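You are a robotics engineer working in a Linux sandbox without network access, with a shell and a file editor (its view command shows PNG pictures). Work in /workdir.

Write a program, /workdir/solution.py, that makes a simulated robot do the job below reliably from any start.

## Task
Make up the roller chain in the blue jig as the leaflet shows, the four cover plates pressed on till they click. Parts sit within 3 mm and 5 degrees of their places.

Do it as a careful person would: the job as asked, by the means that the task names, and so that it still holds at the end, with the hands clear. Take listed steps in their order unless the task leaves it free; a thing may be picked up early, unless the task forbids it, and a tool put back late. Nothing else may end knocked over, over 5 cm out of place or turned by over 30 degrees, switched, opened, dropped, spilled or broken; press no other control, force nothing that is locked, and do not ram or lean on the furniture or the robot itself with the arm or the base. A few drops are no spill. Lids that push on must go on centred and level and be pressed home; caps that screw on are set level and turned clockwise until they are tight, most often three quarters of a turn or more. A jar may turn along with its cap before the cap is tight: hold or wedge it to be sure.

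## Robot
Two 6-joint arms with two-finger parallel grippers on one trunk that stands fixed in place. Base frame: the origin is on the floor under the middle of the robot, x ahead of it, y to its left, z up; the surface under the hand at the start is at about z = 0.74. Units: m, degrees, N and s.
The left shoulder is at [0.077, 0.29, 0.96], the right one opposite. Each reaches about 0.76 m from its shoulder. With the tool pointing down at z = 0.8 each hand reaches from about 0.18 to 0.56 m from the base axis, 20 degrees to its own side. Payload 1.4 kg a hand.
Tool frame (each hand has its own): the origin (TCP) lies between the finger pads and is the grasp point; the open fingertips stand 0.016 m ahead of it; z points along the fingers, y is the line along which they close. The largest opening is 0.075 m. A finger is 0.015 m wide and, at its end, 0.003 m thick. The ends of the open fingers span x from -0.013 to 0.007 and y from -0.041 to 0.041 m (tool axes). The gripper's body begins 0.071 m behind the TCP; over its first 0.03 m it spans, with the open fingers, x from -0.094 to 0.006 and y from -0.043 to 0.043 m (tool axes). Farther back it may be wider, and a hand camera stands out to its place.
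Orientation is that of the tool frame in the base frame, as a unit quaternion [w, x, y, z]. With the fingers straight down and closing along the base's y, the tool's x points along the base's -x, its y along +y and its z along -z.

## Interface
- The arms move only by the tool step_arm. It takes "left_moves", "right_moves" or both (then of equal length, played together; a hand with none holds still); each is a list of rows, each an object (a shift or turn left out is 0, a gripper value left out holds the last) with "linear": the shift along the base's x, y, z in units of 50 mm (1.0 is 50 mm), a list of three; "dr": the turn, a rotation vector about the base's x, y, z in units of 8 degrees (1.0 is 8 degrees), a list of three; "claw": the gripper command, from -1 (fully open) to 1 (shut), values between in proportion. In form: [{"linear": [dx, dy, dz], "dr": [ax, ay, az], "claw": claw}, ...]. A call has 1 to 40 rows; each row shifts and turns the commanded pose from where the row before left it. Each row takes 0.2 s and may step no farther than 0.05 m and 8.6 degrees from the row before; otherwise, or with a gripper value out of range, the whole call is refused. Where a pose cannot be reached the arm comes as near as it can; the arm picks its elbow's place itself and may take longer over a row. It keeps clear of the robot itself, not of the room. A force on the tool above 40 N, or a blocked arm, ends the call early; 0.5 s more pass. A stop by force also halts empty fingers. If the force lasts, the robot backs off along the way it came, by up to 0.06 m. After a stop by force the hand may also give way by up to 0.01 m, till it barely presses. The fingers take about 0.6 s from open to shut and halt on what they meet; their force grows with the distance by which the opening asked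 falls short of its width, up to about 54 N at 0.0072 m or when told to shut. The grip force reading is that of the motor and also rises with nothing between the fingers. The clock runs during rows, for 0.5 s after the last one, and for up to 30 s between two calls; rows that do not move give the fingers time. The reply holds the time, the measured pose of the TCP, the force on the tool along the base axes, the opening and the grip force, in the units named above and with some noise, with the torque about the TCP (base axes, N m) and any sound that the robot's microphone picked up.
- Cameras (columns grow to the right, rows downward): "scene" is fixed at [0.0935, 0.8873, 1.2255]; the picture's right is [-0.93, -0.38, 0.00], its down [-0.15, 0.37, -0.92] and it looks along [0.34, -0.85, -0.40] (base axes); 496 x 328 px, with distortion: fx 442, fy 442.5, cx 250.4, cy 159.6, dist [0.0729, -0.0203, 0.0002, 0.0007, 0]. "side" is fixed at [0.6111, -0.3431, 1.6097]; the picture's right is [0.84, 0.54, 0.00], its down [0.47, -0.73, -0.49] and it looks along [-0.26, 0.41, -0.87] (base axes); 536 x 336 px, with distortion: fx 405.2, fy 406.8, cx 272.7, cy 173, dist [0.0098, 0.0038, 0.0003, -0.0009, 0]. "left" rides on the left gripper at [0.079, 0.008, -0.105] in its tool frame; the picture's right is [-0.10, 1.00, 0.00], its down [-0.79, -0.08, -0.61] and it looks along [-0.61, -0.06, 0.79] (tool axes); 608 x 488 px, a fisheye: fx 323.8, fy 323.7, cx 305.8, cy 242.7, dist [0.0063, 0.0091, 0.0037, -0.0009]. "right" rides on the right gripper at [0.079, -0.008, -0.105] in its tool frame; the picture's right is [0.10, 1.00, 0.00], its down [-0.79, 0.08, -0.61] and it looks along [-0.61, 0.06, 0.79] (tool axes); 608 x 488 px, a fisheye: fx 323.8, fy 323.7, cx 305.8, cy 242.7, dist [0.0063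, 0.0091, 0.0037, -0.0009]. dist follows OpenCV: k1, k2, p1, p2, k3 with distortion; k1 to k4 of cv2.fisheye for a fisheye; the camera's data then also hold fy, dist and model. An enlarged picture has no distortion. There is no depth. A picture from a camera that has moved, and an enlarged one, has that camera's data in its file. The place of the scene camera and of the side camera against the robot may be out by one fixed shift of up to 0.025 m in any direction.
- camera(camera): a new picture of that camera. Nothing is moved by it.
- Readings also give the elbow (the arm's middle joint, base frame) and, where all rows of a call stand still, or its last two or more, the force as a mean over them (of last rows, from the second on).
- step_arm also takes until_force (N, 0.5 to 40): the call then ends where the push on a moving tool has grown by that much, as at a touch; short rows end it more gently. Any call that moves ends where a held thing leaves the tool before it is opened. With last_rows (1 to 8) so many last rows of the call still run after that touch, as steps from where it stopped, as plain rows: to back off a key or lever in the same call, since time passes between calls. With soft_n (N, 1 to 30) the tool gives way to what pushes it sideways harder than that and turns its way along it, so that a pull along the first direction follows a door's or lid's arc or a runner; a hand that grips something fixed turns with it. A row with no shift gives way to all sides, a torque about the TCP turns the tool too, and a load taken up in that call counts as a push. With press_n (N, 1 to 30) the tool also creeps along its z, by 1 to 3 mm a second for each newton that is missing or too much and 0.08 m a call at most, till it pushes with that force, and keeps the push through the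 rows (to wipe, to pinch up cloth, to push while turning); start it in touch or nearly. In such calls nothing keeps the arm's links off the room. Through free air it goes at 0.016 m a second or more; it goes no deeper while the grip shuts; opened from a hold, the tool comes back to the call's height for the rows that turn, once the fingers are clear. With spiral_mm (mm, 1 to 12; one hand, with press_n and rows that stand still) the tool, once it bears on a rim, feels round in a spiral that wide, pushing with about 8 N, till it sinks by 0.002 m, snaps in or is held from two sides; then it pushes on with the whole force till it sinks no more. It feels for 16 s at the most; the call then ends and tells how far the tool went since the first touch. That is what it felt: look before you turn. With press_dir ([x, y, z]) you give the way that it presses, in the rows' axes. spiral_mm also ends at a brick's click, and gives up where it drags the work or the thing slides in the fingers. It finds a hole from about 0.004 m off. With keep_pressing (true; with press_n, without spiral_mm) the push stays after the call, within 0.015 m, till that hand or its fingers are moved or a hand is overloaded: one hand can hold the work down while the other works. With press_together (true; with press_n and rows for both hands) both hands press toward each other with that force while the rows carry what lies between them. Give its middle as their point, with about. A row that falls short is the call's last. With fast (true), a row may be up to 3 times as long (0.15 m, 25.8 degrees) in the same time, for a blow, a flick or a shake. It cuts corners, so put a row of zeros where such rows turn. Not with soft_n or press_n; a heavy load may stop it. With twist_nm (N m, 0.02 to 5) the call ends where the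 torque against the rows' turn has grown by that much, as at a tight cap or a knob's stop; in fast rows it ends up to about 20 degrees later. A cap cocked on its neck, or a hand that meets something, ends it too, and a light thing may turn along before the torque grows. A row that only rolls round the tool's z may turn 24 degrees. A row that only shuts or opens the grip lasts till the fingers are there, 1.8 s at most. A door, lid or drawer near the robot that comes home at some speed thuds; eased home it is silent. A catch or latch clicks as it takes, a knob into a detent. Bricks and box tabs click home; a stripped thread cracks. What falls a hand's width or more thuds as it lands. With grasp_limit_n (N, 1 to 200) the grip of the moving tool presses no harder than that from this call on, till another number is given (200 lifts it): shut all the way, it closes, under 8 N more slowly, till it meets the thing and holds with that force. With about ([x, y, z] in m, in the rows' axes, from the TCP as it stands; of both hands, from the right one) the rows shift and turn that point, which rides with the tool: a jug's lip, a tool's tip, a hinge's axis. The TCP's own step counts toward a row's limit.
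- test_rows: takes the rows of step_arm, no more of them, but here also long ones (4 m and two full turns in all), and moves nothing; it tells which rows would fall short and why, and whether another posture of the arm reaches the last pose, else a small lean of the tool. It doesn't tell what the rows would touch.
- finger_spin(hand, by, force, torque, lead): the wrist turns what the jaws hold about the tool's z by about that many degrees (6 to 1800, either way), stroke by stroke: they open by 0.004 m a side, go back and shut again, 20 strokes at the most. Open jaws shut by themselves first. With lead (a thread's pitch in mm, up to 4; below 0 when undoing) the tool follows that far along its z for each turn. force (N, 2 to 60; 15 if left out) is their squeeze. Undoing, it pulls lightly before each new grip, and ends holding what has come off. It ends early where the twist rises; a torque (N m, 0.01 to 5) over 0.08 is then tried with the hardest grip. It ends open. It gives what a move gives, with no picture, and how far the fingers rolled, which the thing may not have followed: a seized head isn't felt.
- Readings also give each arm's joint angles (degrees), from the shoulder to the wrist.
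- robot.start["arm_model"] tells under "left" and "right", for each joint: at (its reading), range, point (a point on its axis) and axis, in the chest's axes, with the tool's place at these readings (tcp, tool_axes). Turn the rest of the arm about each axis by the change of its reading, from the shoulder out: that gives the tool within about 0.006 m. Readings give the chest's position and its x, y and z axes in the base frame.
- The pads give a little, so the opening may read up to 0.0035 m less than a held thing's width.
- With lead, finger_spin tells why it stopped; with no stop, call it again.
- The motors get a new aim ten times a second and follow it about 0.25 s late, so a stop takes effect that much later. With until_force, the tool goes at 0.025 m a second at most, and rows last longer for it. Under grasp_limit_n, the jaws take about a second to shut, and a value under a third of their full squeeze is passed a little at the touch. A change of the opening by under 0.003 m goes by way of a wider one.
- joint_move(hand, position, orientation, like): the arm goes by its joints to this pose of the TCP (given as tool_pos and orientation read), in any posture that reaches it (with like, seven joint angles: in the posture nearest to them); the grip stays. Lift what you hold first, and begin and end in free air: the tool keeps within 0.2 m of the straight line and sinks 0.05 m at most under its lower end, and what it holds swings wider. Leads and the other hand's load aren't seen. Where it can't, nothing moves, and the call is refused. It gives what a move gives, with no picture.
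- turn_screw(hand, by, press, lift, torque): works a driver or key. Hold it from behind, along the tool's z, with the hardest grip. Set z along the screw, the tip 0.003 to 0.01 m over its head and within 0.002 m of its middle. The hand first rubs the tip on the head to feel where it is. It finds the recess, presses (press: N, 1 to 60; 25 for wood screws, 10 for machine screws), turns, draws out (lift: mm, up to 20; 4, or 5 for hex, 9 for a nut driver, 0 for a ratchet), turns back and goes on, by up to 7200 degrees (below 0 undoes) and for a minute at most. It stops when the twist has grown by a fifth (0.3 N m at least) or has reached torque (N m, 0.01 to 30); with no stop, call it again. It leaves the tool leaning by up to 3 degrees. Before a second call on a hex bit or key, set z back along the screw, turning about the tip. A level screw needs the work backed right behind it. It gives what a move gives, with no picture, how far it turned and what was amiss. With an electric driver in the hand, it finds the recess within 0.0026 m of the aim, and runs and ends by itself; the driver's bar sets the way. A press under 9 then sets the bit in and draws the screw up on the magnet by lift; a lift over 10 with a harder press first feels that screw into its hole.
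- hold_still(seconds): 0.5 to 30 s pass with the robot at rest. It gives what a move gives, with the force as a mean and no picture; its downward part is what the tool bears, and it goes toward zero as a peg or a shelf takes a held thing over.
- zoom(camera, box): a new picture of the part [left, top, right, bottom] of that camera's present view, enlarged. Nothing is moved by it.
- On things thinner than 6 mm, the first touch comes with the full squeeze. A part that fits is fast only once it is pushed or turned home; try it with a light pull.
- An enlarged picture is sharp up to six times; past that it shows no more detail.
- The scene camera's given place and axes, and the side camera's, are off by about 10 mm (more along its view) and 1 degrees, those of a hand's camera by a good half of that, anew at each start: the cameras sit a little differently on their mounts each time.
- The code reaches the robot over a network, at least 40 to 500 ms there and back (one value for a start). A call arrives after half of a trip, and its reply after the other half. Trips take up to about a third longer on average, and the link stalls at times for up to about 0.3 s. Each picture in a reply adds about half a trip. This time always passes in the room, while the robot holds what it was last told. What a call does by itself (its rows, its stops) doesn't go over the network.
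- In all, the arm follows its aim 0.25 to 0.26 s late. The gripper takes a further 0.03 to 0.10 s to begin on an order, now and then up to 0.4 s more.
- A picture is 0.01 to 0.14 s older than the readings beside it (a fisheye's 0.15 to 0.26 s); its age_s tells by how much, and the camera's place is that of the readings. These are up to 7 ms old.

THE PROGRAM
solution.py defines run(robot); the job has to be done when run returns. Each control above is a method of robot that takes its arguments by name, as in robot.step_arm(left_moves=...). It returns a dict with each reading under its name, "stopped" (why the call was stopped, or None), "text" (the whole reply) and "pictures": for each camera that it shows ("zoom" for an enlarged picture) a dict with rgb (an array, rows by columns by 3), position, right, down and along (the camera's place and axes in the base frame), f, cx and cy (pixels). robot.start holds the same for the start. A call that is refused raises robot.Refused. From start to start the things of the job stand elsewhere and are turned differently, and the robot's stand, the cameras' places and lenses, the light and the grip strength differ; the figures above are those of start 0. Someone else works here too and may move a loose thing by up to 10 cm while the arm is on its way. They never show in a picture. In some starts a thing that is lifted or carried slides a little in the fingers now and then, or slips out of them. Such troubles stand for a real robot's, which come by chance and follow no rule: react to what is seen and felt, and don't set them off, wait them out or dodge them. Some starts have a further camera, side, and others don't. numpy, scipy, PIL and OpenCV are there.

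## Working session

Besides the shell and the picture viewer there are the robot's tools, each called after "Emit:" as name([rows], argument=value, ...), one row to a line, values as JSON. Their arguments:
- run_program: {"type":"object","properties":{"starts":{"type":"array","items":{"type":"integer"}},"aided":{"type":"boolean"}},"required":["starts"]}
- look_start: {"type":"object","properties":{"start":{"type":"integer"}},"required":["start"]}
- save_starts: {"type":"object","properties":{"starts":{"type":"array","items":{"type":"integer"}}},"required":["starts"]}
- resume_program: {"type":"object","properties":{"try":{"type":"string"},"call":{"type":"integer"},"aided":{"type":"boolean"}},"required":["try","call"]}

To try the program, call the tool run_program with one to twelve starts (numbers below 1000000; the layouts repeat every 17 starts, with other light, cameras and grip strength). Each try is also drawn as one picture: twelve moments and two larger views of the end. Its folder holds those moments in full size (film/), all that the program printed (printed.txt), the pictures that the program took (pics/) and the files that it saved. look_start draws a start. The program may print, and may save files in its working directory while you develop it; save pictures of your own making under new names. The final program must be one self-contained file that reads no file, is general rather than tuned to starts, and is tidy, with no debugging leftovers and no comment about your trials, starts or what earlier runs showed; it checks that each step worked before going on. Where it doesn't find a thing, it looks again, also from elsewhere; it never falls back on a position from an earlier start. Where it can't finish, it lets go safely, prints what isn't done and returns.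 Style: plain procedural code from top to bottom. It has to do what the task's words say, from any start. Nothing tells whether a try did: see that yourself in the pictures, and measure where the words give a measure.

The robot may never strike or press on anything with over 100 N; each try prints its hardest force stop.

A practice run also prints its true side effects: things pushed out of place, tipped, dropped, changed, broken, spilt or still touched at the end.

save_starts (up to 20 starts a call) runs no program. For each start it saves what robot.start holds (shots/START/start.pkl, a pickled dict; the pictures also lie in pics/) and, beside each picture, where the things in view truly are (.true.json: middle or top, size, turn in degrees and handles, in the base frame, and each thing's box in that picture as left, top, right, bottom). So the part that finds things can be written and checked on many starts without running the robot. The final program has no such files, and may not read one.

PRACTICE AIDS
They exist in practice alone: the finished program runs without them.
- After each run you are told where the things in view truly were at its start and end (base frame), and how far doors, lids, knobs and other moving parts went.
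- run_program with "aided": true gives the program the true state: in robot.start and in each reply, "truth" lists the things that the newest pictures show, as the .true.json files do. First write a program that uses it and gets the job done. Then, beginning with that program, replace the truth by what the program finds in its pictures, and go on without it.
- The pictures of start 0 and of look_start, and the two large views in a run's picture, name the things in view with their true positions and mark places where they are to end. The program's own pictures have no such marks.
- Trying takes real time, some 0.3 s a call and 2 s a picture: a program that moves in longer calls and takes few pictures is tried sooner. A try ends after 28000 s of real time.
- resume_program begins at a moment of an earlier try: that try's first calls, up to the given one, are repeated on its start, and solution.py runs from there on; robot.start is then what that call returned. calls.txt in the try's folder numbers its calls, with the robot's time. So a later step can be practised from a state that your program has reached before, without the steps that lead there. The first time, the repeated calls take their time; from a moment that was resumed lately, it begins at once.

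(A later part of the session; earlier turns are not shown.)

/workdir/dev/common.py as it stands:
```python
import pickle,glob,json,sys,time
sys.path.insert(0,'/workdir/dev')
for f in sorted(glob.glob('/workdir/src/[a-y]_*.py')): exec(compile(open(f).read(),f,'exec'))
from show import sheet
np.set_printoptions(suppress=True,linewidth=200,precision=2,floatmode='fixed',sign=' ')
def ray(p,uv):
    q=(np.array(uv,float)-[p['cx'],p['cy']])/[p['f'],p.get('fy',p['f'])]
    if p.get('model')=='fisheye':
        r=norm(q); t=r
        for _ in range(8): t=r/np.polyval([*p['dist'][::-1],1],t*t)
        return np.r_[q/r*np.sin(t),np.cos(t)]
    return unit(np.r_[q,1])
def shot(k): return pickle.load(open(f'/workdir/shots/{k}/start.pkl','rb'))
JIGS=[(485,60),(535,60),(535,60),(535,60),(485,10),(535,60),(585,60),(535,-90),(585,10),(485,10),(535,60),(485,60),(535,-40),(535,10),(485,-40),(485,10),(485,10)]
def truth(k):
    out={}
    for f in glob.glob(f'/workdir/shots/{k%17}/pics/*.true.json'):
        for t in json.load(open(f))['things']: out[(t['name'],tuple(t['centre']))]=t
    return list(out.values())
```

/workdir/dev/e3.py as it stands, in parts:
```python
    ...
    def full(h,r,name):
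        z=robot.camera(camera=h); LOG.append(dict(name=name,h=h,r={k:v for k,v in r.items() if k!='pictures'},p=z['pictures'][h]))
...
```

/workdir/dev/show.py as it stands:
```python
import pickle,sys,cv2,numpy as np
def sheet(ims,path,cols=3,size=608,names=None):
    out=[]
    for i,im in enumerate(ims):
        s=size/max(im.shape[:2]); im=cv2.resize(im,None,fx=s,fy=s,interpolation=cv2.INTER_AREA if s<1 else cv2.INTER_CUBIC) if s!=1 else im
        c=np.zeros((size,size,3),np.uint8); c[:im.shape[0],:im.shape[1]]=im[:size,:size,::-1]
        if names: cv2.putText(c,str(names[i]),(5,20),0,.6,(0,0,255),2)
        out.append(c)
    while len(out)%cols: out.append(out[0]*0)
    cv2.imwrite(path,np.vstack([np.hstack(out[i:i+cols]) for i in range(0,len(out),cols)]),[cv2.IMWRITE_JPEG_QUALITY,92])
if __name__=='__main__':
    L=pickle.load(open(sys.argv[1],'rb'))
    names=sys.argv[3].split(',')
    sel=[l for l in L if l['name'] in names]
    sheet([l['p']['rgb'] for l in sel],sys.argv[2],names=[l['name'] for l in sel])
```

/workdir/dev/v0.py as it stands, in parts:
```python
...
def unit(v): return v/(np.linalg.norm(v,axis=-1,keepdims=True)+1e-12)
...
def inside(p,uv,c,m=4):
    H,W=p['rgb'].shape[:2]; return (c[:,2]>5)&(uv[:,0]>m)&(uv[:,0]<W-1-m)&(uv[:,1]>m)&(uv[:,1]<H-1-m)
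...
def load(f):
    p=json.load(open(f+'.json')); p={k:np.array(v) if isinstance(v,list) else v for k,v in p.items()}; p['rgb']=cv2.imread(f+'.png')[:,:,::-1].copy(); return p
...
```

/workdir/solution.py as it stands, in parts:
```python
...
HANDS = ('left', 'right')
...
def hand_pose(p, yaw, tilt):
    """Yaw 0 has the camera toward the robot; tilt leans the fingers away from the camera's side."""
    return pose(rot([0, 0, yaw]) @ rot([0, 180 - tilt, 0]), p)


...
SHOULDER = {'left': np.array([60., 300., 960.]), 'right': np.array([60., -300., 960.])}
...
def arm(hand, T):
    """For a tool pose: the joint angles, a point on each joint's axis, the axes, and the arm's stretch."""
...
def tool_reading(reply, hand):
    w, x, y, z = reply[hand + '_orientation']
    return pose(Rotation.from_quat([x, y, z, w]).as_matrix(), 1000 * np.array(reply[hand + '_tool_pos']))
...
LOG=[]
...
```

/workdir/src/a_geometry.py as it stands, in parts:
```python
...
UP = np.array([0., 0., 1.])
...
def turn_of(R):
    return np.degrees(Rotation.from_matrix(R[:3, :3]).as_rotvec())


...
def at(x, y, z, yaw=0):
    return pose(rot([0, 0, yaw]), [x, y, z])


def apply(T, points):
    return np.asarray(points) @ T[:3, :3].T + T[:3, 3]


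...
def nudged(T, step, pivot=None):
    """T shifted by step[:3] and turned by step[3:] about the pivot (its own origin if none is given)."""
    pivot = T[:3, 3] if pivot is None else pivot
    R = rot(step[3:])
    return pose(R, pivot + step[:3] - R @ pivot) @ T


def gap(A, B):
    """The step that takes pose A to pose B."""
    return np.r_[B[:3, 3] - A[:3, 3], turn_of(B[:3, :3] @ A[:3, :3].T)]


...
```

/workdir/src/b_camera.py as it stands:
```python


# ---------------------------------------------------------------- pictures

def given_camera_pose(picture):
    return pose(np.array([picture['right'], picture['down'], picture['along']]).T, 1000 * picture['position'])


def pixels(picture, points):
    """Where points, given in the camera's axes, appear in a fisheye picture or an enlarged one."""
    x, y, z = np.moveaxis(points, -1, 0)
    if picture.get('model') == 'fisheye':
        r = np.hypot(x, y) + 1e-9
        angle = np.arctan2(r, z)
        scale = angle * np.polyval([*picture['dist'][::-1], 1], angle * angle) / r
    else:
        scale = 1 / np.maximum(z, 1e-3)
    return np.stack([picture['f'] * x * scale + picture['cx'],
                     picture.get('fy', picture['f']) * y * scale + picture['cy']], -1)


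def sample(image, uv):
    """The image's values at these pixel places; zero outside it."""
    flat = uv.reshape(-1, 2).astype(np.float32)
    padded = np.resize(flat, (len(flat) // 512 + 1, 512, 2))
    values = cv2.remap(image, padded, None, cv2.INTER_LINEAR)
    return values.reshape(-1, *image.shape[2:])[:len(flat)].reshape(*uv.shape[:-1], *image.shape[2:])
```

View /workdir/dev/a.jpg

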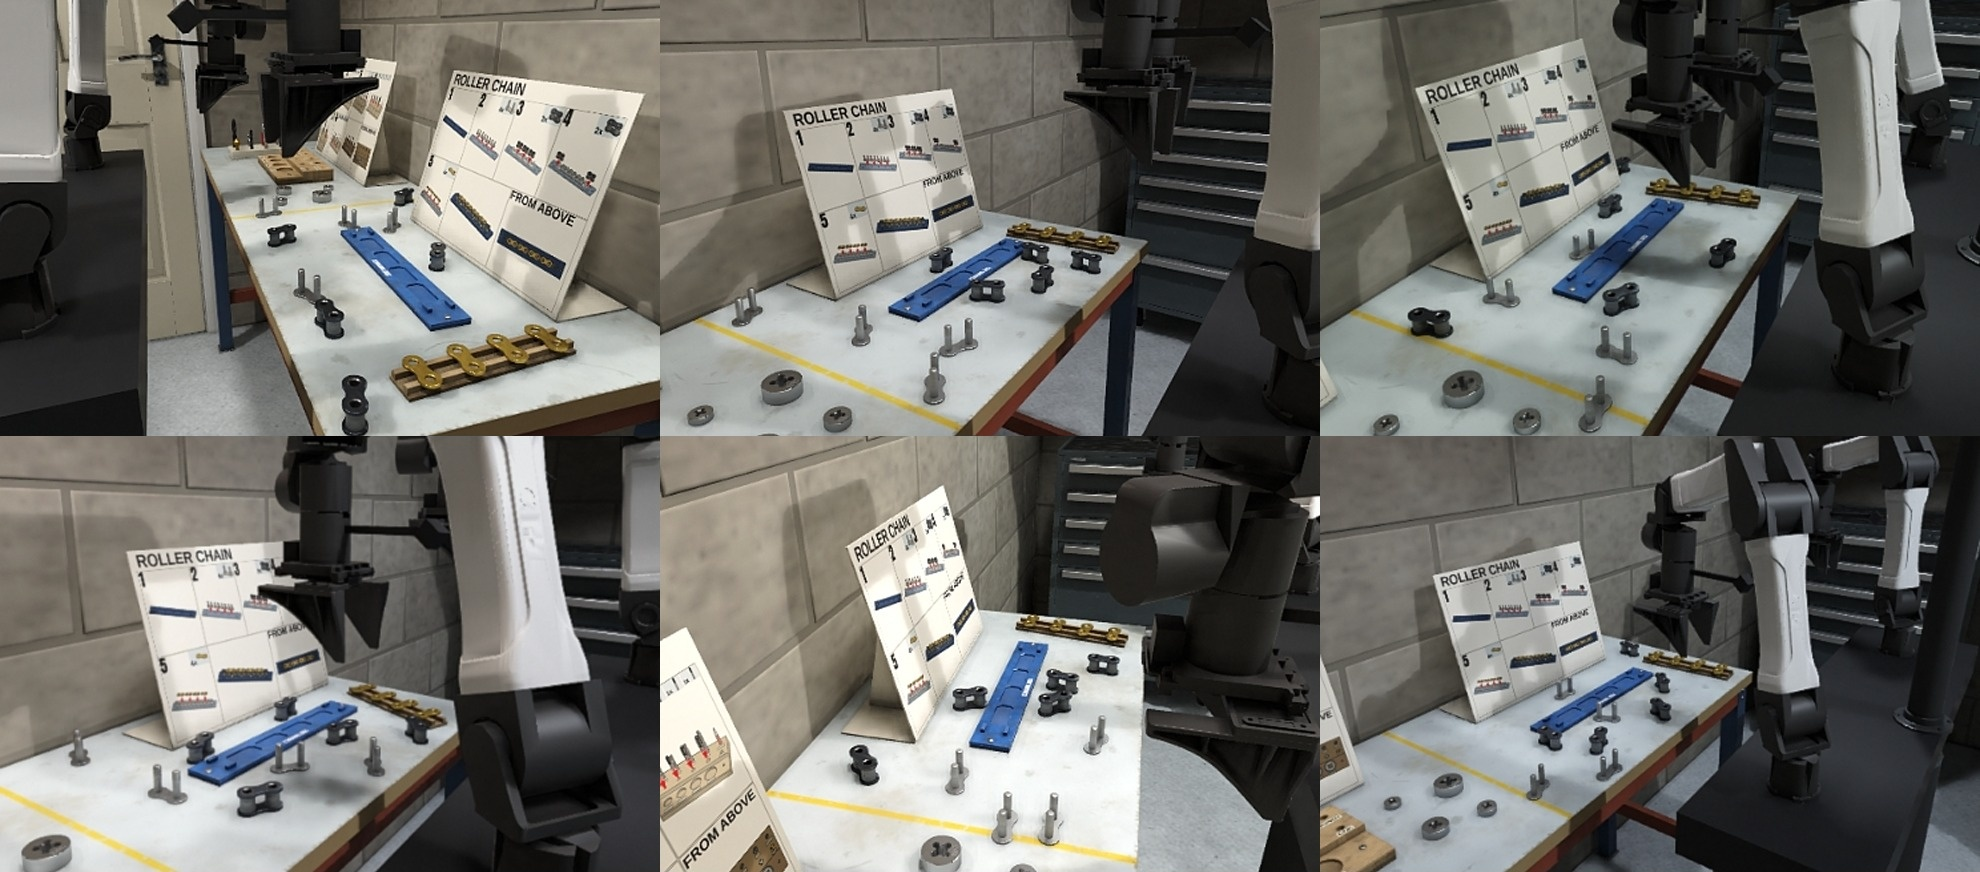

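```bash
cd /workdir; cat > src/b_shapes.py <<'EOF'


# ---------------------------------------------------------------- shapes
# A thing's frame has its origin under its middle and y along its length; the jig's frame is the world's.
# An edge model has one row for each point on an edge: the point, and the edge's direction there.

PIN, ROLLER, PLATE = 'pin link', 'roller link', 'cover plate'
HEIGHT = {PIN: 39., ROLLER: 29., PLATE: 3.5}
D = dict(lobe=13., waist=9.5, sheet=3.7, pin=5., flat=3.8, roller=9.7, bore=5.5, mouth=6.5, hole=5.4, phole=6.0, ph=39., rh=29., ch=3.5,
         jw=30., jl=180., jh=10., px=14.5, py=30.55, pc=6.3, qx=13.6, qy=29.6, qc=6.05, floor=6.7, g0=14.5, g1=20.5, gy0=135., gy1=153., gh=16.)


def loop(xy, z):
    along = unit(np.roll(xy, -1, 0) - np.roll(xy, 1, 0))
    return np.c_[xy, np.full(len(xy), z), along, np.zeros(len(xy))]


def ring(y, z, radius, count=20):
    angles = (np.arange(count) + .5) * 2 * np.pi / count
    return loop(np.c_[radius * np.cos(angles), y + radius * np.sin(angles)], z)


def line(a, b, count):
    a, b = np.array(a, float), np.array(b, float)
    return np.c_[a + (np.arange(count)[:, None] + .5) / count * (b - a), np.tile(unit(b - a), (count, 1))]


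def polygon(corners, z, counts):
    return np.vstack([line([*a, z], [*b, z], counts[i % len(counts)])
                      for i, (a, b) in enumerate(zip(corners, corners[1:] + corners[:1]))])


def rectangle(x0, x1, y0, y1, z, counts):
    return polygon([(x0, y0), (x1, y0), (x1, y1), (x0, y1)], z, counts)


def octagon(y, half_x, half_y, cut, z):
    half = [(half_x, half_y - cut), (half_x - cut, half_y), (cut - half_x, half_y), (-half_x, half_y - cut)]
    return polygon([(s * a, y + s * b) for s in (1, -1) for a, b in half], z, [3, 4, 3, 6])


def figure_eight(z):
    """The outline that all side plates of the chain share."""
    fillet = (16 ** 2 + D['waist'] ** 2 - D['lobe'] ** 2) / (2 * (D['lobe'] - D['waist']))
    joint = np.arctan2(16, D['waist'] + fillet)
    u = (np.arange(4) + .5) / 4 * joint
    v = (np.arange(11) + .5) / 11 * (np.pi / 2 + joint) - joint
    quarter = np.r_[np.c_[D['waist'] + fillet * (1 - np.cos(u)), fillet * np.sin(u)],
                    np.c_[D['lobe'] * np.cos(v), 16 + D['lobe'] * np.sin(v)]]
    half = np.r_[quarter, quarter[::-1] * [-1, 1]]
    return loop(np.r_[half, -half], z)


def faces(outline, eye):
    """Which points of an anticlockwise outline have their outer wall turned to the eye."""
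    return ((eye[:2] - outline[:, :2]) * np.c_[outline[:, 4], -outline[:, 3]]).sum(1) > 0


def flanks(y, radius, z0, z1, eye, count):
    """The two lines that bound an upright cylinder as seen from the eye."""
    toward, spread = np.arctan2(eye[1] - y, eye[0]), np.arccos(min(1, radius / np.hypot(eye[1] - y, eye[0])))
    feet = [(radius * np.cos(a), y + radius * np.sin(a)) for a in (toward - spread, toward + spread)]
    return [line([*foot, z0], [*foot, z1], count) for foot in feet]


def cylinders(kind, T=np.eye(4)):
    """A part's bulk as upright cylinders: x, y, radius, bottom, top."""
    def plate(z0, z1):
        return [(s * y, r, z0, z1) for s in (1, -1) for y, r in ((16, 13), (8, 10.5), (3, 9.5))]
    top = HEIGHT[kind]
    rows = plate(0, 3.5)
    if kind == PIN:
        rows += [(y, 5, 3.5, top - .5) for y in (-16, 16)]
    if kind == ROLLER:
        rows += plate(top - 3.5, top) + [(y, 9.5, 3.5, top - 3.5) for y in (-16, 16)]
    y, radius, z0, z1 = np.array(rows, float).T
    middle = apply(T, np.c_[0 * y, y, (z0 + z1) / 2])
    return np.c_[middle[:, :2], radius, middle[:, 2] - (z1 - z0) / 2, middle[:, 2] + (z1 - z0) / 2]


def hidden(points, eye, solids, shrink=.45):
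    """Which points have one of the cylinders between them and the eye."""
    start, way = points[:, None], (eye - points)[:, None]
    low, high = [(level - start[..., 2]) / np.maximum(way[..., 2], 1e-6)
                 for level in (solids[:, 3] + shrink, solids[:, 4] - shrink)]
    low = np.maximum(low, 0)
    offset = solids[:, :2] - start[..., :2]
    nearest = np.clip((offset * way[..., :2]).sum(-1) / ((way[..., :2] ** 2).sum(-1) + 1e-9), low, high)
    return ((low < high) & (norm(offset - nearest[..., None] * way[..., :2], axis=-1) < solids[:, 2] - shrink)).any(1)


def part_edges(kind, eye):
    """The edges that a part shows to an eye (given in the part's frame)."""
    top = {PIN: D['ph'], ROLLER: D['rh'], PLATE: D['ch']}[kind]
    near = faces(figure_eight(0), eye)
    edges = [figure_eight(0)[near], figure_eight(top if kind == PLATE else D['sheet'])]
    if kind == ROLLER:
        edges += [figure_eight(top), figure_eight(top - D['sheet'])[near]]
    for y in (-16, 16):
        if kind == PIN:
            edges += flanks(y, D['pin'], 6, top - 2, eye, 12) + [ring(y, top, D['flat'], 14)]
        if kind == ROLLER:
            edges += flanks(y, D['roller'], 5, top - 5, eye, 7) + [ring(y, top, D['mouth'])]
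        if kind == PLATE:
            edges += [ring(y, top, D['phole'])]
    return np.vstack(edges)


def jig_outline(eye):
    top = rectangle(-D['jw'], D['jw'], -D['jl'], D['jl'], D['jh'], [16, 70])
    top[faces(top, eye), 2] = 0
    return top


def jig_edges(eye):
    edges = [jig_outline(eye)]
    for y in (-96, -32, 32, 96):
        rim, floor = octagon(y, D['px'], D['py'], D['pc'], D['jh']), octagon(y, D['qx'], D['qy'], D['qc'], D['floor'])
        edges.append(np.where(faces(rim, eye)[:, None], rim, floor))
    edges += [ring(y, D['jh'], 4.3, 10) for y in (-170, 170)]
    return np.vstack(edges)


def finger_edges(width):
    """The outline of both fingers' ends as the hand's camera sees it, in the tool's frame."""
    outline = np.array([(-45, 1, -35), (-19, 0, 3), (-4.5, 0, 16), (5, 0, 16), (5, 2.2, 16), (6, 6.5, -3), (9, 21, -45)])
    outline = outline + [0, width / 2, 0]
    return np.vstack([line(a * side, b * side, count) for side in ([1, 1, 1], [1, -1, 1])
                      for a, b, count in zip(outline, outline[1:], (10, 10, 6, 3, 14, 10))])


def finger_bulk(width):
    """For each finger, points on its edges, in the tool's frame."""
    levels = np.array([(16, -4.5, 5, 2.5), (9, -13, 6, 4), (2, -21, 6.5, 5.5), (-12, -30, 8, 10), (-35, -46, 10, 17),
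                       (-56, -94, 11, 23)])
    finger = np.array([(x, width / 2 + y, z) for z, back, front, thick in levels
                       for x in np.linspace(back, front, 5) for y in (0, thick)])
    return finger, finger * [1, -1, 1]
EOF
git rm -q --cached x 2>/dev/null; mv src/b_camera.py src/c_camera.py; cat >> src/c_camera.py <<'EOF'


def prepared(picture, camera):
    """The picture with its camera's pose in the world and the images that the searches work on."""
    smooth = cv2.GaussianBlur(picture['rgb'].astype(np.float32), (0, 0), .7)
    return dict(picture, pose=camera, smooth=smooth, clear=np.ones(smooth.shape[:2], np.uint8))


def mask_gripper(picture, mount, width):
    """Strikes what the fingers and the gripper's body cover, and the picture's rim, from its clear part."""
    body = np.array([(x, y, -56) for x in (-94, -40, 11) for y in np.linspace(-62, 62, 9)] + [(0, -62, -100), (0, 62, -100)])
    for bulk in (*finger_bulk(width), body):
        in_camera = apply(inv(mount), bulk)
        hull = cv2.convexHull(pixels(picture, in_camera[in_camera[:, 2] > 10]).round().astype(np.int32))
        cv2.fillConvexPoly(picture['clear'], hull, 0)
    picture['clear'] = cv2.erode(picture['clear'], np.ones((5, 5), np.uint8), borderValue=0)


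def project(picture, T, edges):
    """Pixel places of the edges of a thing at pose T, and the normals of the edges in the picture."""
    C = inv(picture['pose']) @ T
    points = apply(C, edges[..., :3])
    uv = pixels(picture, points)
    along = unit(pixels(picture, points + .1 * edges[..., 3:] @ C[:3, :3].T) - uv)
    return uv, along[..., ::-1] * [-1, 1]


def eye_in(picture, T):
    return apply(inv(T), picture['pose'][:3, 3])


def visible(picture, T, edges, solids):
    points = apply(T, edges[:, :3])
    in_camera = apply(inv(picture['pose']), points)
    seen = (sample(picture['clear'], pixels(picture, in_camera)) > 0) & (in_camera[:, 2] > 10)
    if len(solids):
        seen[seen] = ~hidden(points[seen], picture['pose'][:3, 3], solids)
    return edges[seen]


def edge_peaks(image, uv, normals, reach):
    """The steps in the image along each normal: how far off they lie, and their strength from 0 to 1."""
    steps = np.arange(-reach - 2, reach + 3)
    lines = uv[:, None] + steps[:, None] * normals[:, None]
    along = (normals[:, ::-1] * [1, -1])[:, None]
    values = np.mean([sample(image, lines + k * along) for k in (-1.2, 0, 1.2)], 0).reshape(len(uv), len(steps), -1)
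    slope = norm(values[:, 2:] - values[:, :-2], axis=-1) / 2
    before, here, after = slope[:, :-2], slope[:, 1:-1], slope[:, 2:]
    peak = (here >= before) & (here > after)
    offsets = steps[2:-2] + np.where(peak, .5 * (before - after) / np.minimum(before - 2 * here + after, -1e-9), 0)
    contrast = here / (norm(values[:, 2:-2], axis=-1) + 50)
    return offsets, peak * contrast ** 2 / (contrast ** 2 + .03 ** 2)


def fit(picture, T, edges_at, spread, widths, pivot=None, image='smooth', step=np.zeros(6)):
    """Moves a thing from pose T till its edges lie on the picture's.

    edges_at(pose) gives the visible edges; spread is the covariance of the step (see nudged) that is expected, and
    widths are the distances in pixels over which edges attract in each round. Gives the pose, the step to it, that
    step's covariance and the share of the edges that were found."""
    prior, start = inv(spread), T
    pivot = T[:3, 3] if pivot is None else pivot
    for width in widths:
        T = nudged(start, step, pivot)
        edges = edges_at(T)
        if len(edges) < 20:
            return dict(pose=start, step=np.zeros(6), spread=spread, score=0., count=0)
        uv, normals = project(picture, T, edges)
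        offsets, strength = edge_peaks(picture[image], uv, normals, int(3 * width) + 2)
        slopes = np.stack([((project(picture, nudged(start, step + d, pivot), edges)[0] - uv) * normals).sum(1) / .01
                           for d in .01 * np.eye(6)], 1)
        change = np.zeros(6)
        for _ in range(5):
            match = strength * np.exp(-.5 * ((offsets - (slopes @ change)[:, None]) / width) ** 2)
            total = match.sum(1)
            weighted = slopes.T * (total / (total + .15) / (2 * width) ** 2)
            information = weighted @ slopes + prior
            change = np.linalg.solve(information, weighted @ ((match * offsets).sum(1) / (total + 1e-9)) - prior @ step)
        step = step + change
    return dict(pose=nudged(start, step, pivot), step=step, spread=inv(information), score=match.max(1).mean(),
                count=len(edges))


def sigmas(*values):
    return np.diag(np.square(values, dtype=float))


def fit_part(picture, kind, T, spread, widths, solids=np.zeros((0, 5))):
    def edges_at(P):
        return visible(picture, P, part_edges(kind, eye_in(picture, P)), np.vstack([solids, cylinders(kind, P)]))
    return fit(picture, T, edges_at, spread, widths, apply(T, [0, 0, HEIGHT[kind] / 2]))


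# ---------------------------------------------------------------- finding parts

def edge_field(picture, blur):
    """For each pixel, its edge strength times the cosine and sine of twice the edge's direction."""
    gx, gy = [cv2.Sobel(picture['smooth'], cv2.CV_32F, *order, scale=1 / 8) for order in ((1, 0), (0, 1))]
    floor = (.035 * (norm(picture['smooth'], axis=-1) + 50)) ** 2
    field = np.stack([(gx * gx - gy * gy).sum(-1), 2 * (gx * gy).sum(-1)], -1)
    field *= (picture['clear'] / ((gx * gx + gy * gy).sum(-1) + floor))[..., None]
    return cv2.GaussianBlur(field.astype(np.float32), (0, 0), blur)


def lobe_edges(kind):
    """What one end of a part shows, whichever way the part is turned, to an eye on the side of +x."""
    top = HEIGHT[kind]
    foot = ring(0, 1.5, 13, 14)
    foot = foot[foot[:, 0] > -5]
    if kind == PIN:
        return np.vstack([foot, ring(0, top - .5, 4.5, 6), *flanks(0, 5, 8, top - 2, np.array([1e3, 0]), 5)])
    if kind == ROLLER:
        return np.vstack([foot[foot[:, 0] > 3], ring(0, top, 13, 12), ring(0, top, 6, 8)])
    return np.vstack([ring(0, top / 2, 13, 12), ring(0, top, 5.5, 10)])


def candidates(picture, kind, z, area, cell, most):
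    """The likeliest poses of upright parts of a kind at height z in an area (x0, x1, y0, y1): two ends a pitch apart."""
    x, y = np.meshgrid(np.arange(area[0], area[1], cell), np.arange(area[2], area[3], cell))
    places, eye = np.stack([x, y, 0 * x + z], -1), picture['pose'][:3, 3]
    in_camera = apply(inv(picture['pose']), places + [0, 0, HEIGHT[kind] / 2])
    seen = (sample(picture['clear'], pixels(picture, in_camera)) > 0) & (in_camera[..., 2] > 10)
    if not seen.any():
        return []
    field = edge_field(picture, max(.6, .5 * cell * picture['f'] / np.median(norm(in_camera[seen], axis=1))))
    toward = unit((eye - places[seen]) * [1, 1, 0])
    axes = np.stack([toward, np.cross(UP, toward), 0 * toward + UP], 1)
    model, ends = lobe_edges(kind), np.zeros(x.shape, np.float32)
    for edge in model:
        uv, n = project(picture, np.eye(4), np.c_[places[seen] + edge[:3] @ axes, edge[3:] @ axes])
        ends[seen] += (sample(field, uv) * np.c_[n[:, 0] ** 2 - n[:, 1] ** 2, 2 * n[:, 0] * n[:, 1]]).sum(1) / len(model)
    peaks = np.argwhere((ends == cv2.dilate(ends, np.ones((5, 5), np.uint8))) & (ends > .15))[:, ::-1]
    yaws = np.arange(0, 360, 3.)
    reach = 32 / cell * np.c_[-np.sin(np.radians(yaws)), np.cos(np.radians(yaws))]
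    found = []
    for peak in peaks:
        other = sample(ends, peak + reach)
        i = other.argmax()
        middle = np.array([area[0], area[2]]) + cell * (peak + reach[i] / 2)
        found.append((min(ends[peak[1], peak[0]], 1.5 * other[i]) + other[i], at(*middle, z, yaws[i])))
    best = []
    for score, T in sorted(found, key=lambda item: -item[0]):
        if score > .3 and len(best) < most and all(norm(gap(T, B)[:3]) > 6 for B in best):
            best.append(T)
    return best


def colour_of(picture, kind, T):
    """The median colour of a part's upper face, as a share of the picture's bright tones."""
    face = figure_eight(HEIGHT[kind] if kind != PIN else 3.5)[:, :3] * [.75, .9, 1]
    face = visible(picture, T, face, cylinders(kind, T))
    if not len(face):
        return np.zeros(3)
    white = np.percentile(picture['smooth'][::4, ::4].reshape(-1, 3), 80, axis=0)
    return np.median(sample(picture['smooth'], pixels(picture, apply(inv(picture['pose']) @ T, face))), 0) / white
EOF
cat >> dev/common.py <<'EOF'
def dots(p,T,E,im=None,scale=1,col=(255,0,0),r=14):
    im=cv2.resize(p['rgb'],None,fx=scale,fy=scale,interpolation=cv2.INTER_CUBIC) if im is None else im
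    if len(E):
        for q in project(p,T,E)[0]:
            if abs(q).max()<5000: cv2.circle(im,tuple(np.round(((q+.5)*scale-.5)*16).astype(int).tolist()),r,col,-1,cv2.LINE_AA,4)
    return im
def pedges(p,kind,T): return visible(p,T,part_edges(kind,eye_in(p,T)),cylinders(kind,T))
def unpack(p):
    if 'jpg' in p: p['rgb']=cv2.imdecode(p.pop('jpg'),1)
    return p
EOF
cat > dev/an3.py <<'EOF'
exec(open('/workdir/dev/common.py').read())
ims=[]; V=[]
for run in ('2','19'):
  L={l['name']:l for l in pickle.load(open(f'/workdir/runs/006_start{run}/log.pkl','rb'))}
  for name,kind in (('roller',ROLLER),('roller2',ROLLER),('pin',PIN),('fingers',PIN),('plate',PLATE),('plate2',PLATE)):
    p=L[name]['p']; p=prepared(p,given_camera_pose(p)); C=p['pose']; z=755 if kind==PLATE else 740
    d=C[:3,:3]@ray(p,(304,304 if name!='fingers' else 150)); c=C[:3,3]+d*(z+HEIGHT[kind]/2-C[2,3])/d[2]; t0=time.time(); best=None
    for dz in (-10,-5,0,5,10):
      for T in candidates(p,kind,z+dz,(c[0]-45,c[0]+45,c[1]-45,c[1]+45),1.5,2):
        r=fit_part(p,kind,T,sigmas(8,8,8,4,4,8),(8,6,4,3,2,1.5,1.2,1.2))
        if best is None or r['score']>best['score']: best=r
    T=best['pose']; print(run,name,'%.2f'%best['score'],best['count'],T[:3,3],turn_of(T),np.sqrt(np.diag(best['spread'])),colour_of(p,kind,T),'%.1fs'%(time.time()-t0))
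    V.append((kind,L[name]['p'],T))
    uv=project(p,T,pedges(p,kind,T))[0]; m=((uv.min(0)+uv.max(0))/2).astype(int); h=int((uv.max(0)-uv.min(0)).max()/2+15); s=2
    im=cv2.copyMakeBorder(dots(p,T,pedges(p,kind,T),scale=s,r=24),400,400,400,400,0); ims.append(im[400+s*(m[1]-h):400+s*(m[1]+h),400+s*(m[0]-h):400+s*(m[0]+h)])
sheet(ims[:6],'/workdir/dev/a.jpg',cols=3,size=640); pickle.dump(V,open('/workdir/dev/partviews.pkl','wb'))
EOF
python3 dev/an3.py
```

```text
2 roller 0.73 198 [ 461.55  263.27  741.63] [   5.20    1.00 -166.95] [ 0.16  0.20  0.36  0.26  0.22  0.22] [ 0.24  0.23  0.25] 0.4s
2 roller2 0.68 184 [ 454.52  266.17  739.93] [ 1.18 -3.16 12.48] [ 0.12  0.06  0.24  0.24  0.19  0.18] [ 0.22  0.22  0.26] 0.4s
2 pin 0.62 154 [ 464.39   37.14  748.50] [-0.51 -1.28  9.10] [ 0.22  0.04  0.23  0.17  0.25  0.26] [ 0.66  0.62  0.60] 0.3s
2 fingers 0.74 154 [ 464.50   37.08  748.37] [   1.94   -0.90 -170.94] [ 0.42  0.09  0.44  0.34  0.49  0.51] [ 0.58  0.56  0.54] 0.4s
2 plate 0.72 126 [ 425.45 -179.80  751.00] [  -1.51    1.03 -171.22] [ 0.19  0.07  0.37  0.87  0.63  0.48] [ 0.73  0.58  0.23] 0.3s
2 plate2 0.68 127 [ 427.87 -178.01  751.00] [ 2.29  1.18  9.44] [ 0.30  0.09  0.24  0.50  0.32  0.69] [ 0.75  0.58  0.23] 0.3s
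19 roller 0.70 201 [ 460.37  275.52  738.62] [   4.22    1.25 -166.26] [ 0.16  0.21  0.36  0.25  0.22  0.22] [ 0.21  0.20  0.22] 0.4s
19 roller2 0.64 184 [ 452.47  278.23  736.26] [ 1.31 -2.45 13.12] [ 0.13  0.06  0.27  0.24  0.19  0.18] [ 0.20  0.21  0.22] 0.3s
19 pin 0.58 154 [ 464.48   49.16  745.00] [-0.74 -0.49  9.83] [ 0.22  0.05  0.24  0.18  0.26  0.27] [ 0.70  0.66  0.62] 0.3s
19 fingers 0.71 154 [ 464.39   49.12  745.20] [-0.74 -0.51  9.83] [ 0.41  0.10  0.44  0.34  0.50  0.53] [ 0.57  0.54  0.52] 0.4s
19 plate 0.70 125 [ 419.09 -178.87  758.51] [  -0.92    1.19 -171.00] [ 0.16  0.07  0.34  0.83  0.63  0.43] [ 0.78  0.63  0.24] 0.4s
19 plate2 0.64 127 [ 418.93 -177.63  754.97] [ 2.26  0.99  9.74] [ 0.26  0.09  0.22  0.47  0.31  0.62] [ 0.75  0.56  0.22] 0.3s
```

View /workdir/dev/a.jpg

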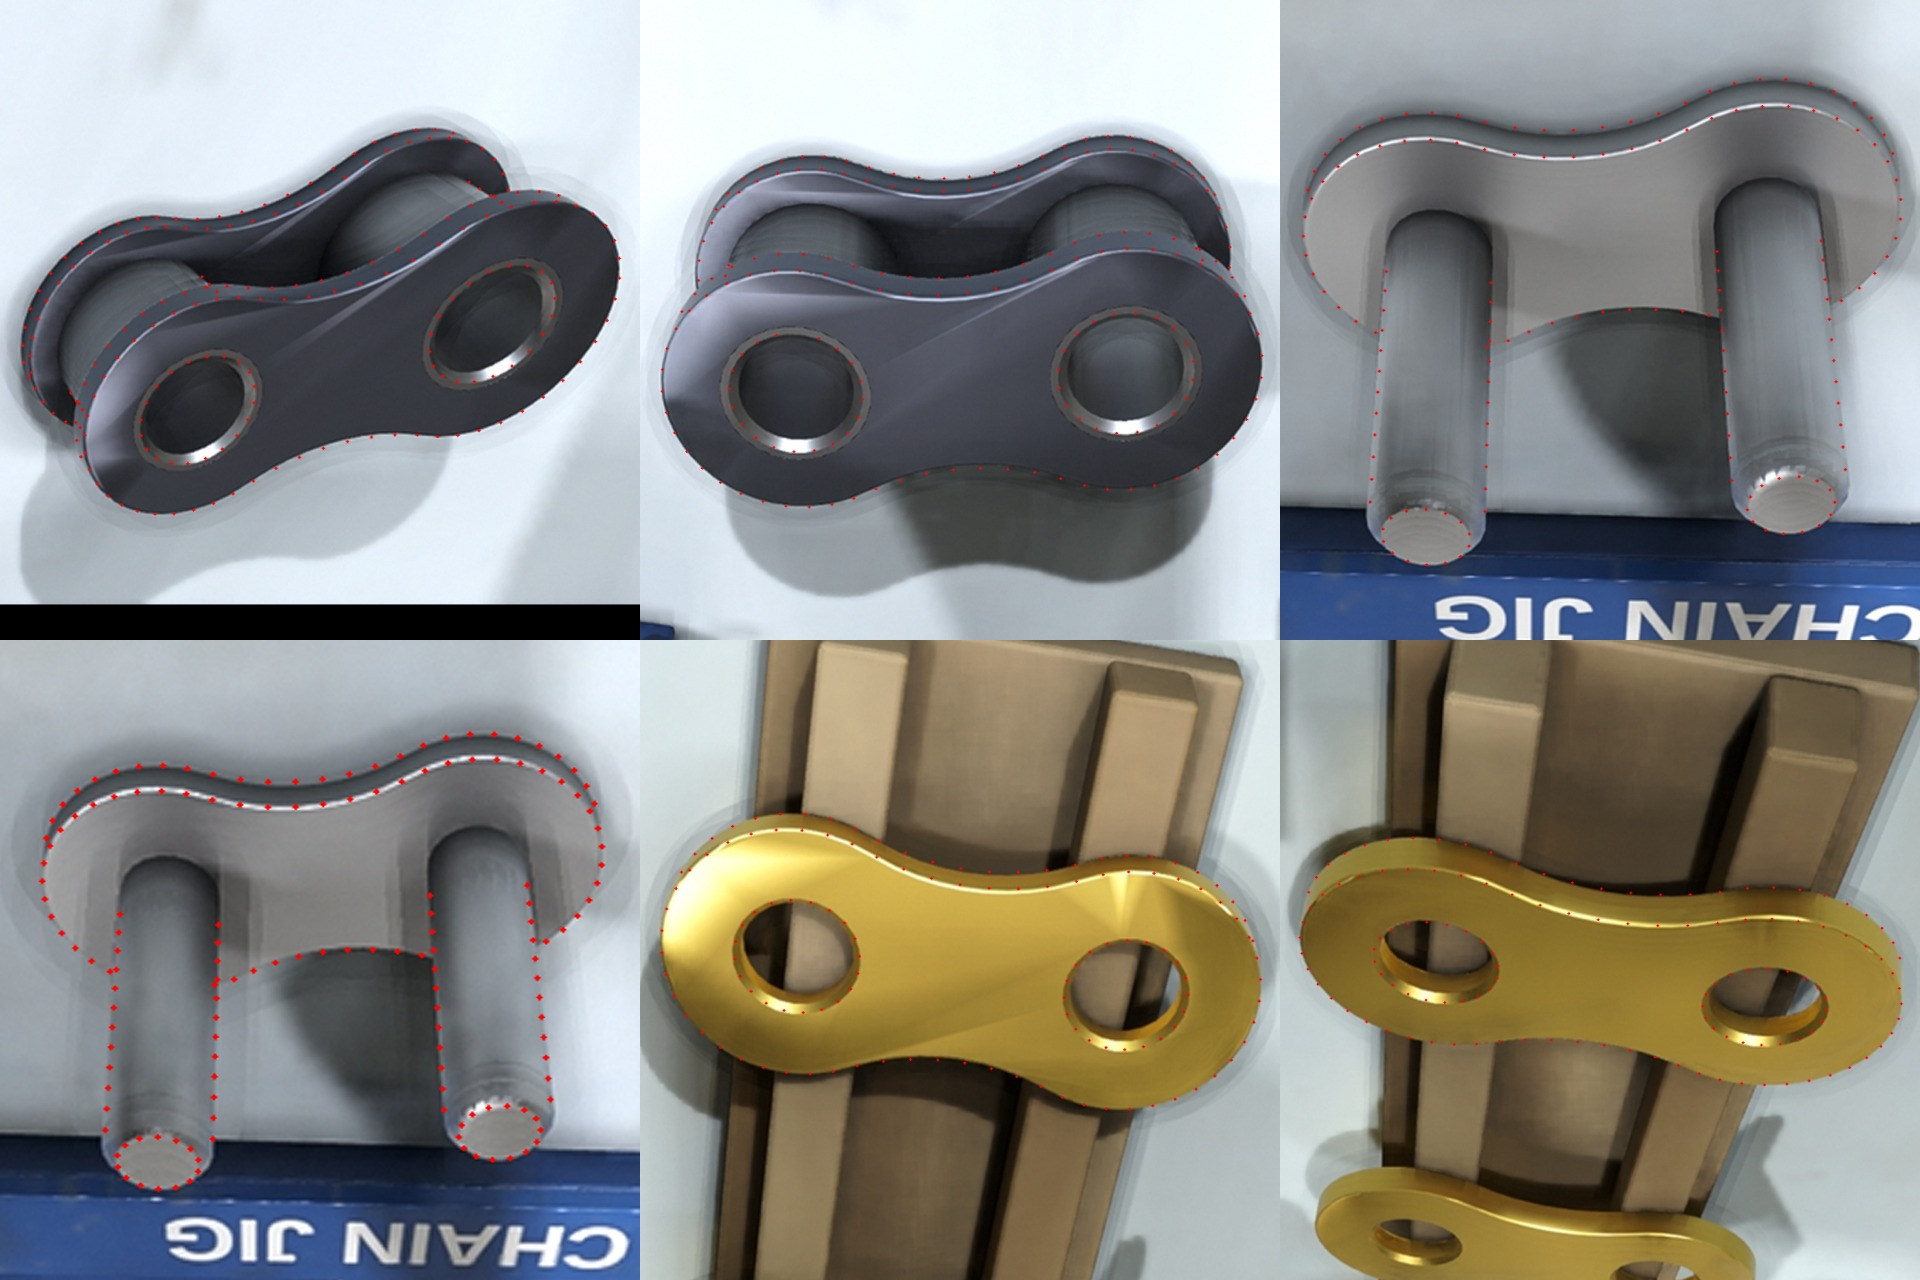

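```bash
cd /workdir; cat >> dev/common.py <<'EOF'
def bundle(views,model,names,widths=(2,2,1.5,1.5,1.2,1.2,1.2),show=True):
    "views: dict(p,T,+anything); model(view,T)->(edges,visible mask)"
    for w in widths:
        A=np.eye(len(names))*2.; b=np.zeros(len(names)); per=[]; sc=[]
        for v in views:
            p,T=v['p'],v['T']; E,ok=model(v,T)
            if ok.sum()<20: per.append(None); continue
            uv,n=project(p,T,E[ok]); where,s=edge_peaks(p['smooth'],uv,n,int(3*w)+2)
            J=[((project(p,nudged(T,d),E[ok])[0]-uv)*n).sum(1)/1e-3 for d in np.eye(6)*1e-3]
            for k in names:
                D[k]+=1e-4; e=model(v,T)[0]; D[k]-=1e-4
                J.append(((project(p,T,e[ok])[0]-uv)*n).sum(1)/1e-4 if len(e)==len(E) else np.zeros(ok.sum()))
            J=np.stack(J,1); J[abs(J).max(1)>1e3]=0
            k=s*np.exp(-.5*(where/w)**2); tot=k.sum(1); wt=tot/(tot+.15); aim=(k*where).sum(1)/(tot+1e-9)
            H=(J.T*wt)@J; g=(J.T*wt)@aim; sc.append(k.max(1).mean()); v['res']=(E[ok],aim,wt); v['score']=sc[-1]
            Hi=inv(H[:6,:6]+np.diag(v.get('stiff',[.01]*6))); B=H[:6,6:]
            A+=H[6:,6:]-B.T@Hi@B; b+=g[6:]-B.T@Hi@g[:6]; per.append((Hi,B,g[:6]))
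        dg=np.linalg.solve(A,b)
        for k,d in zip(names,dg): D[k]+=d
        for v,q in zip(views,per):
            if q: v['T']=nudged(v['T'],q[0]@(q[2]-q[1]@dg))
    if show: print('%.3f'%np.mean(sc),{k:round(float(D[k]),2) for k in names},np.sqrt(np.diag(inv(A))))
def mask_of(p,T,E,solids):
    idx=np.c_[E,np.arange(len(E))]; ok=np.zeros(len(E),bool); ok[visible(p,T,idx,solids)[:,6].astype(int)]=True; return ok
EOF
python3 - <<'EOF'
import re
s=open('/workdir/src/b_shapes.py').read()
s=s.replace("edges = [figure_eight(0)[near], figure_eight(top if","edges = [figure_eight(D['foot'])[near], figure_eight(top if").replace("D = dict(lobe=13.,","D = dict(foot=.2, under=25.3, lobe=13.,").replace("figure_eight(top - D['sheet'])[near]","figure_eight(D['under'])[near]")
s=s.replace("edges += flanks(y, D['pin'], 6, top - 2, eye, 12) + [ring(y, top, D['flat'], 14)]","edges += flanks(y, D['pin'], 6, top - 3, eye, 12) + [ring(y, top, D['flat'], 14), ring(y, D['sheet2'], D['pin'], 12)]").replace("foot=.2,","foot=.2, sheet2=4.,")
open('/workdir/src/b_shapes.py','w').write(s)
EOF
cat > dev/an4.py <<'EOF'
exec(open('/workdir/dev/common.py').read())
V=[dict(kind=k,p=prepared(p,given_camera_pose(p)),T=T) for k,p,T in pickle.load(open('/workdir/dev/partviews.pkl','rb'))]
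def model(v,T):
    E=part_edges(v['kind'],eye_in(v['p'],T)); return E,mask_of(v['p'],T,E,cylinders(v['kind'],T))
D0=dict(D)
for kind,names in ((PIN,['lobe','waist','sheet','sheet2','pin','flat','ph']),(ROLLER,['lobe','waist','sheet','under','roller','mouth','rh']),(PLATE,['lobe','waist','ch','phole'])):
    D.update(D0); vs=[v for v in V if v['kind']==kind]; bundle(vs,model,names,widths=[3,2,2,2]+[1.5]*8)
    R={}
    for v in vs:
        E,aim,wt=v['res']; uv,n=project(v['p'],v['T'],E); out=np.c_[E[:,4],-E[:,3],0*E[:,0]]
        sc=((project(v['p'],v['T'],np.c_[E[:,:3]+.01*out,E[:,3:]])[0]-uv)*n).sum(1)/.01
        F=abs(figure_eight(0)[:15,:2])
        for e,a,w,s in zip(E,aim,wt,sc):
            d=norm(F-abs(e[:2]),axis=1)
            if d.min()<.3 and abs(s)>1 and w>.5: R.setdefault(d.argmin(),[]).append(a/s)
    print(np.array([np.median(R[i]) for i in range(15)]))
print(figure_eight(0)[:15,:2].T)
EOF
python3 dev/an4.py
```

```text
0.746 {'lobe': 12.92, 'waist': 9.18, 'sheet': 3.71, 'sheet2': 3.76, 'pin': 5.15, 'flat': 3.88, 'ph': 39.57} [ 0.02  0.04  0.04  0.07  0.01  0.02  0.11]
[-0.01  0.00  0.01  0.02  0.00  0.00 -0.00  0.00 -0.00 -0.01 -0.02  0.01  0.02 -0.01 -0.03]
0.799 {'lobe': 12.89, 'waist': 9.09, 'sheet': 4.7, 'under': 24.12, 'roller': 9.5, 'mouth': 6.55, 'rh': 28.66} [ 0.02  0.03  0.07  0.13  0.04  0.02  0.13]
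[-0.00  0.00  0.01  0.02  0.00 -0.01 -0.01 -0.01  0.00  0.00 -0.00  0.00  0.00 -0.02 -0.02]
0.834 {'lobe': 12.93, 'waist': 9.09, 'ch': 3.74, 'phole': 6.1} [ 0.03  0.03  0.03  0.02]
[-0.01  0.00  0.01  0.01 -0.01  0.01  0.01  0.00 -0.00 -0.01 -0.06 -0.02 -0.01 -0.00 -0.00]
[[  9.13   9.44  10.05  10.96  12.02  12.69  12.93  12.73  12.09  11.03   9.59   7.82   5.79   3.56   1.20]
 [  1.31   3.92   6.47   8.94  11.22  13.52  15.90  18.29  20.60  22.76  24.68  26.30  27.56  28.43  28.88]]
```

```bash
cd /workdir; python3 - <<'EOF'
s=open('/workdir/src/b_shapes.py').read()
a=s.index("def part_edges"); b=s.index("def jig_outline")
s=s[:a]+'''def part_edges(kind, eye):
    """The edges that a part shows to an eye (given in the part's frame); rounded edges lie a little inside."""
    near = faces(figure_eight(0), eye)
    edges = [figure_eight(.2)[near], figure_eight(4.7 if kind == ROLLER else 3.73)]
    if kind == ROLLER:
        edges += [figure_eight(28.65), figure_eight(24.1)[near]]
    for y in (-16, 16):
        if kind == PIN:
            edges += flanks(y, 5.15, 6, 36, eye, 12) + [ring(y, 39.5, 3.88, 14), ring(y, 3.8, 5.15, 12)]
        if kind == ROLLER:
            edges += flanks(y, 9.5, 5.5, 23.5, eye, 7) + [ring(y, 28.65, 6.55)]
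        if kind == PLATE:
            edges += [ring(y, 3.73, 6.1)]
    return np.vstack(edges)


'''+s[b:]
a=s.index("def figure_eight"); b=s.index("def faces")
s=s[:a]+'''def figure_eight(z, lobe=12.92, waist=9.12):
    """The outline that all side plates of the chain share."""
    fillet = (16 ** 2 + waist ** 2 - lobe ** 2) / (2 * (lobe - waist))
    joint = np.arctan2(16, waist + fillet)
    u = (np.arange(4) + .5) / 4 * joint
    v = (np.arange(11) + .5) / 11 * (np.pi / 2 + joint) - joint
    quarter = np.r_[np.c_[waist + fillet * (1 - np.cos(u)), fillet * np.sin(u)],
                    np.c_[lobe * np.cos(v), 16 + lobe * np.sin(v)]]
    half = np.r_[quarter, quarter[::-1] * [-1, 1]]
    return loop(np.r_[half, -half], z)


'''+s[b:]
a=s.index("HEIGHT = {"); b=s.index("def loop")
s=s[:a]+'''HEIGHT = {PIN: 39.5, ROLLER: 28.8, PLATE: 4.}
D = dict(jw=30., jl=180., jh=10., jf=0.2, px=14.5, py=30.55, pc=6.3, qx=13.6, qy=29.6, qc=6.05, floor=6.7, sy=170., sr=4.3, sz=10.3, pitch=32.,
         f1=-19., f1z=3., f0=-45., f0t=1., f2=-4.5, f3t=2.2, f4t=6.5, f4z=-3., f5t=21.)


'''+s[b:]
s=s.replace("top[faces(top, eye), 2] = 0","top[faces(top, eye), 2] = D['jf']").replace("    for y in (-96, -32, 32, 96):\n        rim","    for y in D['pitch'] * np.array([-3, -1, 1, 3]):\n        rim").replace("ring(y, D['jh'], 4.3, 10) for y in (-170, 170)","ring(y, D['sz'], D['sr'], 10) for y in (-D['sy'], D['sy'])")
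s=s.replace("[(-45, 1, -35), (-19, 0, 3), (-4.5, 0, 16), (5, 0, 16), (5, 2.2, 16), (6, 6.5, -3), (9, 21, -45)]","[(D['f0'], D['f0t'], -35), (D['f1'], 0, 3), (D['f2'], 0, 16), (5, 0, 16), (5, D['f3t'], 16), (6, D['f4t'], D['f4z']), (9, D['f5t'], -45)]")
s=s.replace("rows = plate(0, 3.5)","rows = plate(0, 4.7 if kind == ROLLER else 3.8)").replace("(y, 5, 3.5, top - .5)","(y, 5.15, 3, top - .5)").replace("plate(top - 3.5, top) + [(y, 9.5, 3.5, top - 3.5)","plate(24.1, 28.7) + [(y, 9.5, 4, 25)").replace("((16, 13), (8, 10.5), (3, 9.5))","((16, 13), (8, 10.2), (3, 9.2))")
open('/workdir/src/b_shapes.py','w').write(s)
EOF
cat > dev/e6.py <<'EOF'
import pickle
JIGS=[(485,60),(535,60),(535,60),(535,60),(485,10),(535,60),(585,60),(535,-90),(585,10),(485,10),(535,60),(485,60),(535,-40),(535,10),(485,-40),(485,10),(485,10)]
CMD={}
def rows_to(h,T,step=35,n=None,claw=None):
    g=gap(CMD[h],T); n=n or max(1,int(np.ceil(max(norm(g[:3])/step,norm(g[3:])/7.5))))
    CMD[h]=T.copy(); return [{'linear':(g[:3]/n/50).tolist(),'dr':(g[3:]/n/8).tolist(),**({} if claw is None else {'claw':claw})} for _ in range(n)]
def run(robot):
    S=robot.start; LOG=[]
    for h in HANDS: CMD[h]=tool_reading(S,h)
    MOUNT={h:inv(CMD[h])@given_camera_pose(S['pictures'][h]) for h in HANDS}
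    key={(0.427,-0.179):2,(0.373,-0.175):0,(0.427,-0.215):6,(0.38,-0.316):14}
    jx,jy=JIGS[[v for k,v in key.items() if any(t['centre'][:2]==list(k) for t in S['truth'])][0]]
    def go(h,T,wait=2,claw=None): return robot.step_arm(**{h+'_moves':rows_to(h,T,claw=claw)+[{'linear':[0,0,0]}]*wait})
    def keep(name,h,r,p):
        p=dict(p); p['jpg']=cv2.imencode('.jpg',p.pop('rgb'),[cv2.IMWRITE_JPEG_QUALITY,98,cv2.IMWRITE_JPEG_SAMPLING_FACTOR,0x111111])[1]
        LOG.append(dict(name=name,h=h,r={k:v for k,v in r.items() if k!='pictures'},p=p,jig=(jx,jy)))
    def zoom(h,r,P,half,name,cam=None):
        if cam: uv=pixels(S['pictures'][cam],apply(inv(given_camera_pose(S['pictures'][cam])),P))
        else: uv=pixels(S['pictures'][h],apply(inv(tool_reading(r,h)@MOUNT[h]),P))
        try: z=robot.zoom(camera=cam or h,box=[float(v) for v in (uv[0]-half,max(0,uv[1]-half),uv[0]+half,max(0,uv[1]-half)+2*half)])
        except robot.Refused as e: print(name,e); return
        keep(name,h,r,z['pictures']['zoom'])
    def full(h,r,name): keep(name,h,r,robot.camera(camera=h)['pictures'][h])
    for h in HANDS: keep('start',h,S,S['pictures'][h])
    go('right',hand_pose([300,-350,930],0,0))
    for h,s in (('left',1),('right',-1)):
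        for p,yaw,tilt in (((350,130,980),-10,22),((480,280,940),0,25),((380,300,940),0,5)):
            r=go(h,hand_pose(np.array(p)*[1,s,1],yaw*s,tilt)); full(h,r,'survey')
        for dx,dy,z,yaw,tilt in [(-120,100,930,0,0),(-40,100,900,-10,25),(-40,0,880,-25,35),(-20,30,840,0,35),(-20,100,840,0,25),(-20,100,860,0,25),(-20,100,840,0,40),(-40,100,850,-40,25),(-80,120,860,30,20),(-100,150,860,-70,10),(-100,200,900,0,0),(-50,-40,850,-15,45),(-60,160,850,60,20)]:
            T=hand_pose([jx+dx,jy+dy*s,z],yaw*s,tilt)
            while arm(h,T)[3]>500: T[:2,3]+=0.02*(SHOULDER[h][:2]-T[:2,3])
            r=go(h,T); full(h,r,'pose')
            if z<845: zoom(h,r,T[:3,3]+[0,0,-50],150,'posez')
        r=go(h,hand_pose([400,250*s,900],0,0))
        for c in (-1,0,1):
            r=go(h,CMD[h],claw=c,wait=4); zoom(h,r,CMD[h][:3,3],130,'fingers')
        go(h,hand_pose([300,350*s,930],0,0),claw=-1)
    pickle.dump(LOG,open('log.pkl','wb'))
EOF
cat src/[abc]_*.py dev/e6.py > solution.py; python3 -c "exec(open('solution.py').read()); print(cv2.__version__,cv2.IMWRITE_JPEG_SAMPLING_FACTOR)"
```

```text
4.12.0 7
```

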